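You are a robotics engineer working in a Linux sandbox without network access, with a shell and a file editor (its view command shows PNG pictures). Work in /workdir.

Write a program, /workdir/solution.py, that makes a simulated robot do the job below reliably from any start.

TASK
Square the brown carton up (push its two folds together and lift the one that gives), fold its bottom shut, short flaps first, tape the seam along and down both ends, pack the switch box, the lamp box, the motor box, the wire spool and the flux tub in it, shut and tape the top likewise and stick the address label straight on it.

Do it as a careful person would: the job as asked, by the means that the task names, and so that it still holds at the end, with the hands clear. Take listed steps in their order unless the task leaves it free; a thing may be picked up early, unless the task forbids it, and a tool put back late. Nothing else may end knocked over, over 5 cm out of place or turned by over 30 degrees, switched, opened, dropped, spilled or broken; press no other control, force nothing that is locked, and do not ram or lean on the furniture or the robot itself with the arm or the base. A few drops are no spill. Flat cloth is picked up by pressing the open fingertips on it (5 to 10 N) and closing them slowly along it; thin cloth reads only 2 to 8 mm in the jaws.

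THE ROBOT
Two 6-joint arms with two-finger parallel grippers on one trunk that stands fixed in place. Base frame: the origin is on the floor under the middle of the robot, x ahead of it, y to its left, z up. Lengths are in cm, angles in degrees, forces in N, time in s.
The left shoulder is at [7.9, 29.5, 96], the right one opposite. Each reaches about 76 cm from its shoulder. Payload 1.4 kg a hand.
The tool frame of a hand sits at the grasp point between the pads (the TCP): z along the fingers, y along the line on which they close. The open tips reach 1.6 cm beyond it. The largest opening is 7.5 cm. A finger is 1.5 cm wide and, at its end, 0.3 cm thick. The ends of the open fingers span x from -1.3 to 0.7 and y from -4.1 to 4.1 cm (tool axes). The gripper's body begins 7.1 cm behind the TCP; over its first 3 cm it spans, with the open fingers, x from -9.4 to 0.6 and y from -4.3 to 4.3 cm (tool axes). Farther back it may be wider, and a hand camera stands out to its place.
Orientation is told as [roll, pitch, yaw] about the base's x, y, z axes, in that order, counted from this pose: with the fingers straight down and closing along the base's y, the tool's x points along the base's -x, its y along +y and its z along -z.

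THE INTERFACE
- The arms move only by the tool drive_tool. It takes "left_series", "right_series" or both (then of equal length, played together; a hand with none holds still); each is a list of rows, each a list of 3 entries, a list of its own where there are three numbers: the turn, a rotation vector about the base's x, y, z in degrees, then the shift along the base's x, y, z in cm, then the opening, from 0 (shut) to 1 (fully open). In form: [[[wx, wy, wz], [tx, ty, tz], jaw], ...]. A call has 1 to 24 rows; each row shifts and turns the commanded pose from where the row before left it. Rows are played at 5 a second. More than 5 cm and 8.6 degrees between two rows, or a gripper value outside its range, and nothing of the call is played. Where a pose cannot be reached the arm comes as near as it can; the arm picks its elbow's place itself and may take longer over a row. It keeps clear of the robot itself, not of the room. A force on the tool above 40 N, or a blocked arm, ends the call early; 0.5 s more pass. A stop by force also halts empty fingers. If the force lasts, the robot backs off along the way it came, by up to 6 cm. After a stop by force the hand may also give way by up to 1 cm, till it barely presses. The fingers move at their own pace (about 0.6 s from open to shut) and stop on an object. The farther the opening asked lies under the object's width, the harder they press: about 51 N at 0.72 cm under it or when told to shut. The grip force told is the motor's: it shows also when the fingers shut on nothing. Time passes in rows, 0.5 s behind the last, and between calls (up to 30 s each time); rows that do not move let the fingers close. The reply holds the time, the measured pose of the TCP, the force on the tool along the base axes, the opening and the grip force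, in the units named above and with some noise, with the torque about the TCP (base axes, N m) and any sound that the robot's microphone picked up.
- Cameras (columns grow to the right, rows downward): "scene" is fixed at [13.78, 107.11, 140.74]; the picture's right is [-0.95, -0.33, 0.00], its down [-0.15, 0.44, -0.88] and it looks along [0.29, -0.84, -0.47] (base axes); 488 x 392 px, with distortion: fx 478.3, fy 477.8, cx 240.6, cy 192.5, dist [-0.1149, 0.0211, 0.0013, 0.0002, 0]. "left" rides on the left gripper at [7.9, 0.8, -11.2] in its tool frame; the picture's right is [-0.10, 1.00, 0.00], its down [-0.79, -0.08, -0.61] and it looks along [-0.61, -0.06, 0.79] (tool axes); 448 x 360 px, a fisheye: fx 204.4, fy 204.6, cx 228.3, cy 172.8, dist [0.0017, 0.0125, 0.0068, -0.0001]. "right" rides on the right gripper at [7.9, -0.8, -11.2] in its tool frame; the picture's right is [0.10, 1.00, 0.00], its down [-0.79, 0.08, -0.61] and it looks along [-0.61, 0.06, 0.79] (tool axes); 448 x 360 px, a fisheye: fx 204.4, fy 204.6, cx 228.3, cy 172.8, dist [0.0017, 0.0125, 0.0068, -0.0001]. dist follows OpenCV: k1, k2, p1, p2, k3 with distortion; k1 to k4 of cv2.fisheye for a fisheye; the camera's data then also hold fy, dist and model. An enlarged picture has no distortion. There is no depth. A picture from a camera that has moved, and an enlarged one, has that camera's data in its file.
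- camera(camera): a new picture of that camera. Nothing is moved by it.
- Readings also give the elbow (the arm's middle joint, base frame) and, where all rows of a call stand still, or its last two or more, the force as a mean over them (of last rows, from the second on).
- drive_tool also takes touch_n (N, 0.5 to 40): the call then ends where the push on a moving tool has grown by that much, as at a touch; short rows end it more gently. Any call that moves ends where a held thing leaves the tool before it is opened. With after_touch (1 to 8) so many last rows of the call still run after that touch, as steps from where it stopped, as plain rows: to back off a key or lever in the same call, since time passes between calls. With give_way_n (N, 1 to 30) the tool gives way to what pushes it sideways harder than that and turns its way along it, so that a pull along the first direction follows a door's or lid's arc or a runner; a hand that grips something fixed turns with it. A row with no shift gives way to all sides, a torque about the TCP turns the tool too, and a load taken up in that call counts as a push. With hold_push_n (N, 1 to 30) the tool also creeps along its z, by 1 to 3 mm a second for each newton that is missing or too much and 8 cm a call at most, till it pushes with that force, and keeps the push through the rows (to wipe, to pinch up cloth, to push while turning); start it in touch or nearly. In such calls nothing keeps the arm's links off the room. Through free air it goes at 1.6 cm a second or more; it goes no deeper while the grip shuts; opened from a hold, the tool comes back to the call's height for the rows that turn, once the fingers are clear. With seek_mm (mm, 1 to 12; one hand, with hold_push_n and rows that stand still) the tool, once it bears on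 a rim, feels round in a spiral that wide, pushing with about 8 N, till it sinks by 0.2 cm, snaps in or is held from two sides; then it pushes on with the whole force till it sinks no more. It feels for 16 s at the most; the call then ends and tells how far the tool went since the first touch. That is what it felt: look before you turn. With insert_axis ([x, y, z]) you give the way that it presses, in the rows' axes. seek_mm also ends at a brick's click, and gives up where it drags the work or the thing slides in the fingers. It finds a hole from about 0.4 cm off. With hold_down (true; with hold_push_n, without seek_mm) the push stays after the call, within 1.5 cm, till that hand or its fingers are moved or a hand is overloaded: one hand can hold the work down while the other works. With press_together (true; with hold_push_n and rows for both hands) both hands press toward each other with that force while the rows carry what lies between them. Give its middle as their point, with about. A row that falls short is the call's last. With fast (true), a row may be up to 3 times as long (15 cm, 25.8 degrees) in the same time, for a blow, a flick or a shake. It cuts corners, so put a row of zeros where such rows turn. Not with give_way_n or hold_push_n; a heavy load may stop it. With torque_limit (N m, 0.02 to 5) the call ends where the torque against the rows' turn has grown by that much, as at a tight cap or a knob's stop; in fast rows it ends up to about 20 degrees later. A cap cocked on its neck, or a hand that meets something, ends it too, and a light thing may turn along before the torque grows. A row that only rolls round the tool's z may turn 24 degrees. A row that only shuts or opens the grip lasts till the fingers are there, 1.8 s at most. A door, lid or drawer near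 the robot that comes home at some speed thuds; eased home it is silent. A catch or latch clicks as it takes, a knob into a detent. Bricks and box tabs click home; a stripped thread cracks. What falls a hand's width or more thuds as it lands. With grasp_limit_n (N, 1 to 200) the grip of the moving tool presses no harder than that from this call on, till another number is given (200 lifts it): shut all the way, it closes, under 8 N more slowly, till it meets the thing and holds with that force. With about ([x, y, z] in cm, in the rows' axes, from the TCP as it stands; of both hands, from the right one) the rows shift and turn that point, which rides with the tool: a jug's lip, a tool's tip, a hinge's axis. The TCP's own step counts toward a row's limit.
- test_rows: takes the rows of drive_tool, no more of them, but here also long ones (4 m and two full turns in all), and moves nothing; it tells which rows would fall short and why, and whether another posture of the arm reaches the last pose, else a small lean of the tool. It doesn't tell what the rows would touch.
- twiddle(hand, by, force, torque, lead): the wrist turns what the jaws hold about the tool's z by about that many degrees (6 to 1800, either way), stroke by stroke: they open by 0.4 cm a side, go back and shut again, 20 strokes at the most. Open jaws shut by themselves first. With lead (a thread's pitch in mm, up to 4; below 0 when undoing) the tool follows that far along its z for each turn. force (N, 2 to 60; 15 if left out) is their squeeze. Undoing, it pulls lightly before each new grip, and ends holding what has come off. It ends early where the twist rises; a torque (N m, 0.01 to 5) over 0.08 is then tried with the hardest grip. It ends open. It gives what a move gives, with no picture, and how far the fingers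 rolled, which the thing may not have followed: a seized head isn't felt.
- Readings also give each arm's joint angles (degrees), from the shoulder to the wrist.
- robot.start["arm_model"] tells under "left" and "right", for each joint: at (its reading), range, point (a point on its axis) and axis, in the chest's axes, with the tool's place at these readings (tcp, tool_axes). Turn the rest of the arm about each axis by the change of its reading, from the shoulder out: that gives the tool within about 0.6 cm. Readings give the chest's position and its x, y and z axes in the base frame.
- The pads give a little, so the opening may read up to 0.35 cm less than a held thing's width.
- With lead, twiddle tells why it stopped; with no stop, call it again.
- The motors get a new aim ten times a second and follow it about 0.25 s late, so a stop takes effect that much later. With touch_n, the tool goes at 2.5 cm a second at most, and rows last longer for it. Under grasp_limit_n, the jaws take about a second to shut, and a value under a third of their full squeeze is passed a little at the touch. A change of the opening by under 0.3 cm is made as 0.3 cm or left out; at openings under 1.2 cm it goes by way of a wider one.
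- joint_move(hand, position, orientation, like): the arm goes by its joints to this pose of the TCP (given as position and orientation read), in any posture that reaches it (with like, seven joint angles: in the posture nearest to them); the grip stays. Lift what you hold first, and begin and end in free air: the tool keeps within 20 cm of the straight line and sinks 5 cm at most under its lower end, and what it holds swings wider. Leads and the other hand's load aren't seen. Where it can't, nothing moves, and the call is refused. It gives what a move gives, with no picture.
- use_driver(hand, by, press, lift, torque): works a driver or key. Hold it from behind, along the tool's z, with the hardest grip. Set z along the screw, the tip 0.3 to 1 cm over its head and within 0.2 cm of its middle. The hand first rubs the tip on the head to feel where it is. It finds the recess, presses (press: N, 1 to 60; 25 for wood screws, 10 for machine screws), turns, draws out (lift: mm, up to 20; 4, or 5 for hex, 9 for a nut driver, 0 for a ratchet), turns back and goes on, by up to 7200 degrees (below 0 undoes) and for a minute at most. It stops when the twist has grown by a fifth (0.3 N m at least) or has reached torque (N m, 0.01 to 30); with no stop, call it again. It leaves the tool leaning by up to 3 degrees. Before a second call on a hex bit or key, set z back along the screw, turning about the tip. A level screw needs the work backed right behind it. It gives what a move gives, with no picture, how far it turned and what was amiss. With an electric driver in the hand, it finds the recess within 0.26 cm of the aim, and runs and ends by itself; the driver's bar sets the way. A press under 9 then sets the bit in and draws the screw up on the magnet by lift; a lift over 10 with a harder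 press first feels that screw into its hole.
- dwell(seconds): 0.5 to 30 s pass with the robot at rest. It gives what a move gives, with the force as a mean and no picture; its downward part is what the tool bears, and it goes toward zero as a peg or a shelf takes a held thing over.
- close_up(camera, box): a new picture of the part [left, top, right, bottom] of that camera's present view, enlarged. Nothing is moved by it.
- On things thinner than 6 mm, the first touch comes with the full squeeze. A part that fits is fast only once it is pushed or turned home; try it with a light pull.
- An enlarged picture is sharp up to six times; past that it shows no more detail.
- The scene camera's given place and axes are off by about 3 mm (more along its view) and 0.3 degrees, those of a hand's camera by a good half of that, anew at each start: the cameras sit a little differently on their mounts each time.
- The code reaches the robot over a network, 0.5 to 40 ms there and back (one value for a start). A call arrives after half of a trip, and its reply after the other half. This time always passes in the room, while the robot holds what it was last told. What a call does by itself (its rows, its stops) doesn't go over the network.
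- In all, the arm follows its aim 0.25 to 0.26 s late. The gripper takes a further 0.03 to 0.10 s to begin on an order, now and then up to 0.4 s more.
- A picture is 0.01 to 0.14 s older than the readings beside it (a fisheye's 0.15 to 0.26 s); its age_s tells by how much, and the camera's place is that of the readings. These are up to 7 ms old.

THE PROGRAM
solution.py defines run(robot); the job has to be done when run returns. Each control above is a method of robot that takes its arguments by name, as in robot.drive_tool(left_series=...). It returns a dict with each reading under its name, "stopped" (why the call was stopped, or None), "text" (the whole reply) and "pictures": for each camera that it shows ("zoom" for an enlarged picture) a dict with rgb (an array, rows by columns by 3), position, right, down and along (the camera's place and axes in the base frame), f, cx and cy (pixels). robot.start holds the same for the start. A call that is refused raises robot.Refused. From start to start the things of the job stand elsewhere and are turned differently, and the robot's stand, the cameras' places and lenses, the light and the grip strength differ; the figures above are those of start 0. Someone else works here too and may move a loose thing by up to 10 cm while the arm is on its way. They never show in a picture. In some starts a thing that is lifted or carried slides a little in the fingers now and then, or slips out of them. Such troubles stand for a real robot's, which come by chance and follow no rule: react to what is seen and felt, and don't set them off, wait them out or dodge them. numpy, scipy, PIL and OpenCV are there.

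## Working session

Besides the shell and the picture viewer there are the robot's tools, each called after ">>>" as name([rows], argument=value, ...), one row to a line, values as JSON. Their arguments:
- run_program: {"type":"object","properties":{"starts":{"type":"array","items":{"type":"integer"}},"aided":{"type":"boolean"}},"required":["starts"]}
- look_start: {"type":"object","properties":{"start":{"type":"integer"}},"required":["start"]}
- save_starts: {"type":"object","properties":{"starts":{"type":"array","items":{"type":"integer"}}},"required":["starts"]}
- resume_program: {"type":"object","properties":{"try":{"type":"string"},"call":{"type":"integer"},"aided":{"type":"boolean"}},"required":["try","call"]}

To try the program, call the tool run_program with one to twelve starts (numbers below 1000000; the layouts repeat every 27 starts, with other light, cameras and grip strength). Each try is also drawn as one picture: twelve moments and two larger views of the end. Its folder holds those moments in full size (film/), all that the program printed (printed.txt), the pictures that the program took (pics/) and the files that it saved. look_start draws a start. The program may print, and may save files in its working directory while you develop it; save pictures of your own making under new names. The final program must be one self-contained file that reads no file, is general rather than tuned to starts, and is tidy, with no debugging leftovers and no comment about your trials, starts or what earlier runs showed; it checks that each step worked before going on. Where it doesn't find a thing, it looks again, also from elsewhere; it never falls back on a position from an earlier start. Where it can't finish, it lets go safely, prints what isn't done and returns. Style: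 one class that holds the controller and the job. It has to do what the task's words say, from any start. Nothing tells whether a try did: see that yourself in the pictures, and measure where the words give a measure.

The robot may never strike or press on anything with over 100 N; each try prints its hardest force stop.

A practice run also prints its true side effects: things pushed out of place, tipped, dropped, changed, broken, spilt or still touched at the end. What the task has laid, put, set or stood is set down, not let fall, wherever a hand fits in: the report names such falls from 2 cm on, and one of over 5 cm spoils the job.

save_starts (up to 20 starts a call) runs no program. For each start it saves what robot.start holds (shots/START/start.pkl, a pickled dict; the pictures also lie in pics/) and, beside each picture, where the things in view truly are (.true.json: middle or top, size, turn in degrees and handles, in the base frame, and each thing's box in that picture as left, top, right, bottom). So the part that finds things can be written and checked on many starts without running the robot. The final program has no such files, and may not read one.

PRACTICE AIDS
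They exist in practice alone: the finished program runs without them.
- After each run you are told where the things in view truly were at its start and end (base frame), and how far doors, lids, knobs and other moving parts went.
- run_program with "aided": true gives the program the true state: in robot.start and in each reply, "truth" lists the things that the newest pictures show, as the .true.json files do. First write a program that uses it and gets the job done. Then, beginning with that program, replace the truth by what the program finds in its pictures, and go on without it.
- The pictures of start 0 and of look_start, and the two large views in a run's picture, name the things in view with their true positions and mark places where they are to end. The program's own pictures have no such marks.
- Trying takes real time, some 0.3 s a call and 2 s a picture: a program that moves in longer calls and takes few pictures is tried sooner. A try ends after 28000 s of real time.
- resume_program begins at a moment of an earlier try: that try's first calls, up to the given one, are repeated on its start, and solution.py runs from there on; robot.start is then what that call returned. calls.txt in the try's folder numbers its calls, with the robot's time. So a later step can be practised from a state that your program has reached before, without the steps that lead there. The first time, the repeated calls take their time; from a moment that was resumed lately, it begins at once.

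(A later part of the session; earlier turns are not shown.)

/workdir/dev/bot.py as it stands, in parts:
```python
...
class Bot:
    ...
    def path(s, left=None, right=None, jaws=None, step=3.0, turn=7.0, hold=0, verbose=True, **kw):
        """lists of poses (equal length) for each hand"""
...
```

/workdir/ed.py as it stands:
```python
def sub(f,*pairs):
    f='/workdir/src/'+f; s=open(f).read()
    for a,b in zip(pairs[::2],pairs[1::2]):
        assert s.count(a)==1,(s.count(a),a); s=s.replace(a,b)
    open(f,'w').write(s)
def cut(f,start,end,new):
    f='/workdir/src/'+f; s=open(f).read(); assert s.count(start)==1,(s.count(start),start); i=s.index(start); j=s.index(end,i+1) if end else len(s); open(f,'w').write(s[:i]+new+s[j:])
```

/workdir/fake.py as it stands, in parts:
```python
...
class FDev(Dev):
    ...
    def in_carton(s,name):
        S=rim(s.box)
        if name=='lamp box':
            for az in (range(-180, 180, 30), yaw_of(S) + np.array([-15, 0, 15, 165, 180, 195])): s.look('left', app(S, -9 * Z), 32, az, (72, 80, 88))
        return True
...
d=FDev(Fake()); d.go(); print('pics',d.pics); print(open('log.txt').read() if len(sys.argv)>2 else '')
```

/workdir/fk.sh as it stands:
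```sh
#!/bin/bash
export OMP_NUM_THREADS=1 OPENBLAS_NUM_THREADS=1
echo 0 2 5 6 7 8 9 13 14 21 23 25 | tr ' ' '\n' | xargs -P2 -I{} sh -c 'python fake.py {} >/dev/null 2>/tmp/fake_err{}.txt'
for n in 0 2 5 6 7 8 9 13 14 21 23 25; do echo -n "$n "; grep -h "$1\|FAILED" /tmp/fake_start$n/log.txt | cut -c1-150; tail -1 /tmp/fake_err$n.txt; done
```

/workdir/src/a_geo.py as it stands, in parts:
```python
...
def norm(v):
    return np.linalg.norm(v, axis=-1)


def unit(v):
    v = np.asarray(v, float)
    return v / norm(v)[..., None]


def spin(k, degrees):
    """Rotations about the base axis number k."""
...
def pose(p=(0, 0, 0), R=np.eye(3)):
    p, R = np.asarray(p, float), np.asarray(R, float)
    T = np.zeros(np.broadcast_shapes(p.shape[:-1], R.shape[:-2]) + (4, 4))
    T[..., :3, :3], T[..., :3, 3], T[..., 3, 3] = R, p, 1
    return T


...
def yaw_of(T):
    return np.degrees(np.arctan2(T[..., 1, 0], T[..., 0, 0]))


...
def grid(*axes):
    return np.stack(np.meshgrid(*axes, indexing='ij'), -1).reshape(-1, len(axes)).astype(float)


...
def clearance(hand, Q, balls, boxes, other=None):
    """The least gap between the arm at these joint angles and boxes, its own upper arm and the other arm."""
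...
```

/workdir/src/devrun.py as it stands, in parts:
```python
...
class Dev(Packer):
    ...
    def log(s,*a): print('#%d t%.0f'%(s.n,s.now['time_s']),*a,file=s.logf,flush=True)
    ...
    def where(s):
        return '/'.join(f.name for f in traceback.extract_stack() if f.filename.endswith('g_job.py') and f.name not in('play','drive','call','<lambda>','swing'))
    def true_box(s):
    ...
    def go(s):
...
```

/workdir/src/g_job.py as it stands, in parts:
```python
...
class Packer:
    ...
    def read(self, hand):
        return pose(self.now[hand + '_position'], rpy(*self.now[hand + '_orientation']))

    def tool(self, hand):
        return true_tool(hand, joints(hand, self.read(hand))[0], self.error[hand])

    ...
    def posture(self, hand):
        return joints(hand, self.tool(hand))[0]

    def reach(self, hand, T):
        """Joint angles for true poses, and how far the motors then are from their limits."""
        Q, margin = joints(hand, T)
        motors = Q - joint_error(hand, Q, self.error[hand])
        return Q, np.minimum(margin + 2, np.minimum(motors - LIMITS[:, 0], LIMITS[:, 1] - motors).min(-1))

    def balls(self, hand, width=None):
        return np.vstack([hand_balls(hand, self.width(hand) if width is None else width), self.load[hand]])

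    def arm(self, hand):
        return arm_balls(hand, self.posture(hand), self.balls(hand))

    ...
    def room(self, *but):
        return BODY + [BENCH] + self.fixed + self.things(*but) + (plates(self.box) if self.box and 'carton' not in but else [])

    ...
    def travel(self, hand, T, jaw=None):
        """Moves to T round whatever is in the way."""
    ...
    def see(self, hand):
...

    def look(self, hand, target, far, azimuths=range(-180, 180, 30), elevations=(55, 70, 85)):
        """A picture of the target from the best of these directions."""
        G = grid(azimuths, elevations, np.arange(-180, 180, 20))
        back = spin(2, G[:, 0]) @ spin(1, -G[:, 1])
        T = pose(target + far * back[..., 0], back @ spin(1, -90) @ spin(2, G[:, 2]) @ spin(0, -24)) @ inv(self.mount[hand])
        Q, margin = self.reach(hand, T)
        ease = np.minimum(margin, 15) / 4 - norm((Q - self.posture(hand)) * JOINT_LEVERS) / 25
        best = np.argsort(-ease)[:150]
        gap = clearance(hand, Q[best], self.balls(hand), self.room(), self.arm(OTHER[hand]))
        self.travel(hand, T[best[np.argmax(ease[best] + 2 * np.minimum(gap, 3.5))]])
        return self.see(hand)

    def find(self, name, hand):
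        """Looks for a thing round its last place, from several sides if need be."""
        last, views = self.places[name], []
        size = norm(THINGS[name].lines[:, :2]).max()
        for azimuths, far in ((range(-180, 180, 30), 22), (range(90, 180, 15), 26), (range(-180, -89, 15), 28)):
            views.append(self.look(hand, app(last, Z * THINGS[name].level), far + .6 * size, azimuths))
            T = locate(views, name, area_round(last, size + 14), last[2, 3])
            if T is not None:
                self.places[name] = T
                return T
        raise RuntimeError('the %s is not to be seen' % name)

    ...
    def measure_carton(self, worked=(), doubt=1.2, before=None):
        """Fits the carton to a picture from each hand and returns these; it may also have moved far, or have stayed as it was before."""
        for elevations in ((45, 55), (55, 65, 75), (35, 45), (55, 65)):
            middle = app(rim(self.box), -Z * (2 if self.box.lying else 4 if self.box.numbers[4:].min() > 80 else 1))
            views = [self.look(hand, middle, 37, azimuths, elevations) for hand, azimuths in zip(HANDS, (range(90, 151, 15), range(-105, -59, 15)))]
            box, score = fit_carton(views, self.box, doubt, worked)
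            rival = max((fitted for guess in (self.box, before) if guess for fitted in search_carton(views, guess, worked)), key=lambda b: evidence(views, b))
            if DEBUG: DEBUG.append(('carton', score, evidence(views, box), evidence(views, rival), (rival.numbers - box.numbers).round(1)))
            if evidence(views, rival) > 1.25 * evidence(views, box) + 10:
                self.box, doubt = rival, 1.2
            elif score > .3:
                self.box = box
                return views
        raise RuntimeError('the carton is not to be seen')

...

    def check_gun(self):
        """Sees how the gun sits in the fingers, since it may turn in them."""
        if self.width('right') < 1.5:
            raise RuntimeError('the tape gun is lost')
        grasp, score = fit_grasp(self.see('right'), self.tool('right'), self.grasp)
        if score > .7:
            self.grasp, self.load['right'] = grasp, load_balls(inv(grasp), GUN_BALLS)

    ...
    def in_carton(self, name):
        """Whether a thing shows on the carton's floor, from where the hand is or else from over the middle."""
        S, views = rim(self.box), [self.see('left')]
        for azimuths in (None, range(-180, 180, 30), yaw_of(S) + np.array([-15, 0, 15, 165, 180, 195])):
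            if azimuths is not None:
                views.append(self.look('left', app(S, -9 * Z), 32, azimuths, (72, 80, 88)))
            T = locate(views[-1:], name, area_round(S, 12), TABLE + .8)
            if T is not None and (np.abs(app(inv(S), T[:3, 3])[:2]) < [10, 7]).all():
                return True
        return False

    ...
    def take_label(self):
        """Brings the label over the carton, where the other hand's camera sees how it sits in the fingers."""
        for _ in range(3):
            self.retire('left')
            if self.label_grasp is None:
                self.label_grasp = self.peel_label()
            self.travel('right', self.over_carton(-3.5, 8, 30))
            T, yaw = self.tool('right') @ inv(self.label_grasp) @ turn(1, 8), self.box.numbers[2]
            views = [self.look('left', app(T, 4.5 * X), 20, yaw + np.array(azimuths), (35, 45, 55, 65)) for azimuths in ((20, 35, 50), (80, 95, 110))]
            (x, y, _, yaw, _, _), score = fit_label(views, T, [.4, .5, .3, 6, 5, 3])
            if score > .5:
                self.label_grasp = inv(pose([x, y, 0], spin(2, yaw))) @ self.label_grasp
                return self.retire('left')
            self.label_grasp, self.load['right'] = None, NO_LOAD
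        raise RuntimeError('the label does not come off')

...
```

```bash
cd /workdir; export OMP_NUM_THREADS=1 OPENBLAS_NUM_THREADS=1; python - <<'E'
from ed import *
cut('g_job.py','    def look(self','    def find(self','''    def look(self, hand, target, far, azimuth=0, elevation=90, leeway=25):
        """A picture of the target from about this direction and distance, as far as the arm gets there with ease."""
        G = grid(np.arange(-180, 180, 15), np.arange(35, 86, 10), np.arange(-180, 180, 20), [.85, 1, 1.15])
        back = spin(2, G[:, 0]) @ spin(1, -G[:, 1])
        T = pose(target + far * G[:, 3:] * back[..., 0], back @ spin(1, -90) @ spin(2, G[:, 2]) @ spin(0, -22)) @ inv(self.mount[hand])
        Q, margin = self.reach(hand, T)
        aside = np.degrees(norm(back[..., 0] - spin(2, azimuth) @ spin(1, -elevation) @ X))
        ease = np.minimum(margin, 15) / 4 - 9 * (margin < 3) - norm((Q - self.posture(hand)) * JOINT_LEVERS) / 25 - (aside / leeway) ** 2 - 6 * np.abs(G[:, 3] - 1)
        best = np.argsort(-ease)[:250]
        gap = clearance(hand, Q[best], self.balls(hand), self.room(), self.arm(OTHER[hand]))
        self.travel(hand, T[best[np.argmax(ease[best] + 3 * np.minimum(gap, 3.5))]])
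        return self.see(hand)

''')
sub('g_job.py','''        for azimuths, far in ((range(-180, 180, 30), 22), (range(90, 180, 15), 26), (range(-180, -89, 15), 28)):
            views.append(self.look(hand, app(last, Z * THINGS[name].level), far + .6 * size, azimuths))
''','''        for far, azimuth, elevation in ((22, 0, 90), (26, 120, 60), (30, -120, 60)):
            views.append(self.look(hand, app(last, Z * THINGS[name].level), far + .6 * size, azimuth, elevation))
''','''        for elevations in ((45, 55), (55, 65, 75), (35, 45), (55, 65)):''','''        for elevation in (50, 65, 40, 55):''',
'''azimuths, elevations) for hand, azimuths in zip(HANDS, (range(90, 151, 15), range(-105, -59, 15)))]''','''azimuth, elevation, 15) for hand, azimuth in zip(HANDS, (120, -80))]''',
'''        for azimuths in (None, range(-180, 180, 30), yaw_of(S) + np.array([-15, 0, 15, 165, 180, 195])):
            if azimuths is not None:
                views.append(self.look('left', app(S, -9 * Z), 32, azimuths, (72, 80, 88)))
''','''        for elevation in (None, 90, 105):
            if elevation:
                views.append(self.look('left', app(S, -9 * Z), 32, yaw_of(S), elevation, 8))
''','''yaw + np.array(azimuths), (35, 45, 55, 65)) for azimuths in ((20, 35, 50), (80, 95, 110))]''','''yaw + azimuth, elevation, 15) for azimuth, elevation in ((65, 60), (115, 40))]''')
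s=open('/workdir/fake.py').read()
s=s.replace("for az in (range(-180, 180, 30), yaw_of(S) + np.array([-15, 0, 15, 165, 180, 195])): s.look('left', app(S, -9 * Z), 32, az, (72, 80, 88))","for el in (90,105): s.look('left', app(S, -9 * Z), 32, yaw_of(S), el, 8)")
s=s.replace("    def check_gun","""    def look(s,h,t,far,az=0,el=90,lee=25):
        Dev.look(s,h,t,far,az,el,lee); d=(s.tool(h)@s.mount[h])[:3,3]-t; s.log('  looked',h,s.where()[8:],'%.0f %.0f %.0f want'%(norm(d),np.degrees(np.arctan2(d[1],d[0])),np.degrees(np.arcsin(unit(d)[2]))),round(far),round(az),el)
    def check_gun""")
open('/workdir/fake.py','w').write(s)
E
sed -i 's/| cut -c1-150;/| cut -c1-130 | head -3;/' fk.sh; python fake.py 0 >/dev/null; grep -v "^ \|==\|spots" /tmp/fake_start0/log.txt | cut -c10-120 | awk '!s[$3 $2]++ || /label/' | head -50
```

```text
ooked right clear_gun_away/take_gun 32 180 75 want 32 0 90
 looked left square_up/slide_flat 35 120 75 want 35 0 90
  looked left square_up/measure_carton 37 120 55 want 37 120 50
  looked right square_up/measure_carton 37 -90 55 want 37 -80 50
  looked left stand_up/raise_carton/measure_carton 37 120 45 want 37 120 50
  looked right stand_up/raise_carton/measure_carton 37 -105 45 want 37 -80 50
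  looked left fold_short_flaps/true_up/measure_carton 37 120 45 want 37 120 50
  looked right fold_short_flaps/true_up/measure_carton 31 -90 55 want 37 -80 50
   looked left fold_short_flaps/measure_carton 37 120 45 want 37 120 50
   looked right fold_short_flaps/measure_carton 31 -90 55 want 37 -80 50
   looked left fold_long_flaps/measure_carton 37 120 45 want 37 120 50
   looked right fold_long_flaps/measure_carton 37 -105 55 want 37 -80 50
   looked right tape/run_tape/take_gun 32 90 85 want 32 0 90
   roll (9.2, 2, -20) [ 9.2 -0.   2. ] box  gun off 
   roll (0.5, 1.3, -20) [ 0.5 -0.   1.3] box  gun off 
   roll (-12.1, -5.6, 52) [-12.1  -0.   -5.6] box  gun off 
   roll (-16.5, -5.6, 44) [-16.5  -0.   -5.6] box  gun off 
   looked left tape/measure_carton 37 120 45 want 37 120 50
   looked right tape/measure_carton 31 -90 45 want 37 -80 50
   looked left lay_down/tip_over/measure_carton 37 120 55 want 37 120 50
   looked right lay_down/tip_over/measure_carton 37 -90 55 want 37 -80 50
   looked left spread_short_flaps/measure_carton 37 120 45 want 37 120 50
   looked right spread_short_flaps/measure_carton 37 -90 45 want 37 -80 50
   looked left pack 23 105 75 want 23 0 90
   looked right stick_label/take_label/peel_label 28 150 85 want 28 0 90
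   looked left stick_label/take_label 23 75 55 want 20 34 60
   looked left stick_label/take_label 23 90 45 want 20 84 40
   looked left press_label/measure_carton 37 120 45 want 37 120 50
   looked right press_label/measure_carton 37 -90 55 want 37 -80 50
   looked right put_gun_back/take_gun 32 75 85 want 32 0 90
```

```bash
cd /workdir; export OMP_NUM_THREADS=1 OPENBLAS_NUM_THREADS=1; python - <<'E'
from ed import *
sub('g_job.py','((65, 60), (115, 40))','((65, 65), (140, 40))')
E
cat > solution.py <<'E'
import sys; sys.path.insert(0,'/workdir/src')
from devrun import *
def run(robot): Dev(robot).go()
E
cp solution.py stub.py; ./fk.sh "TROUBLE\|close\|beyond\|failed\|slow"
```

```text
0 2 5 6 7 8 #320 t673   close right attempt/tape/run_tape/roll 0.5 other 20.5
9 13 #52 t128   beyond reach left attempt/stand_up/raise_carton -2 [ 34.  53.  14.  92.  97. -13.]
14 21 23 25 
```

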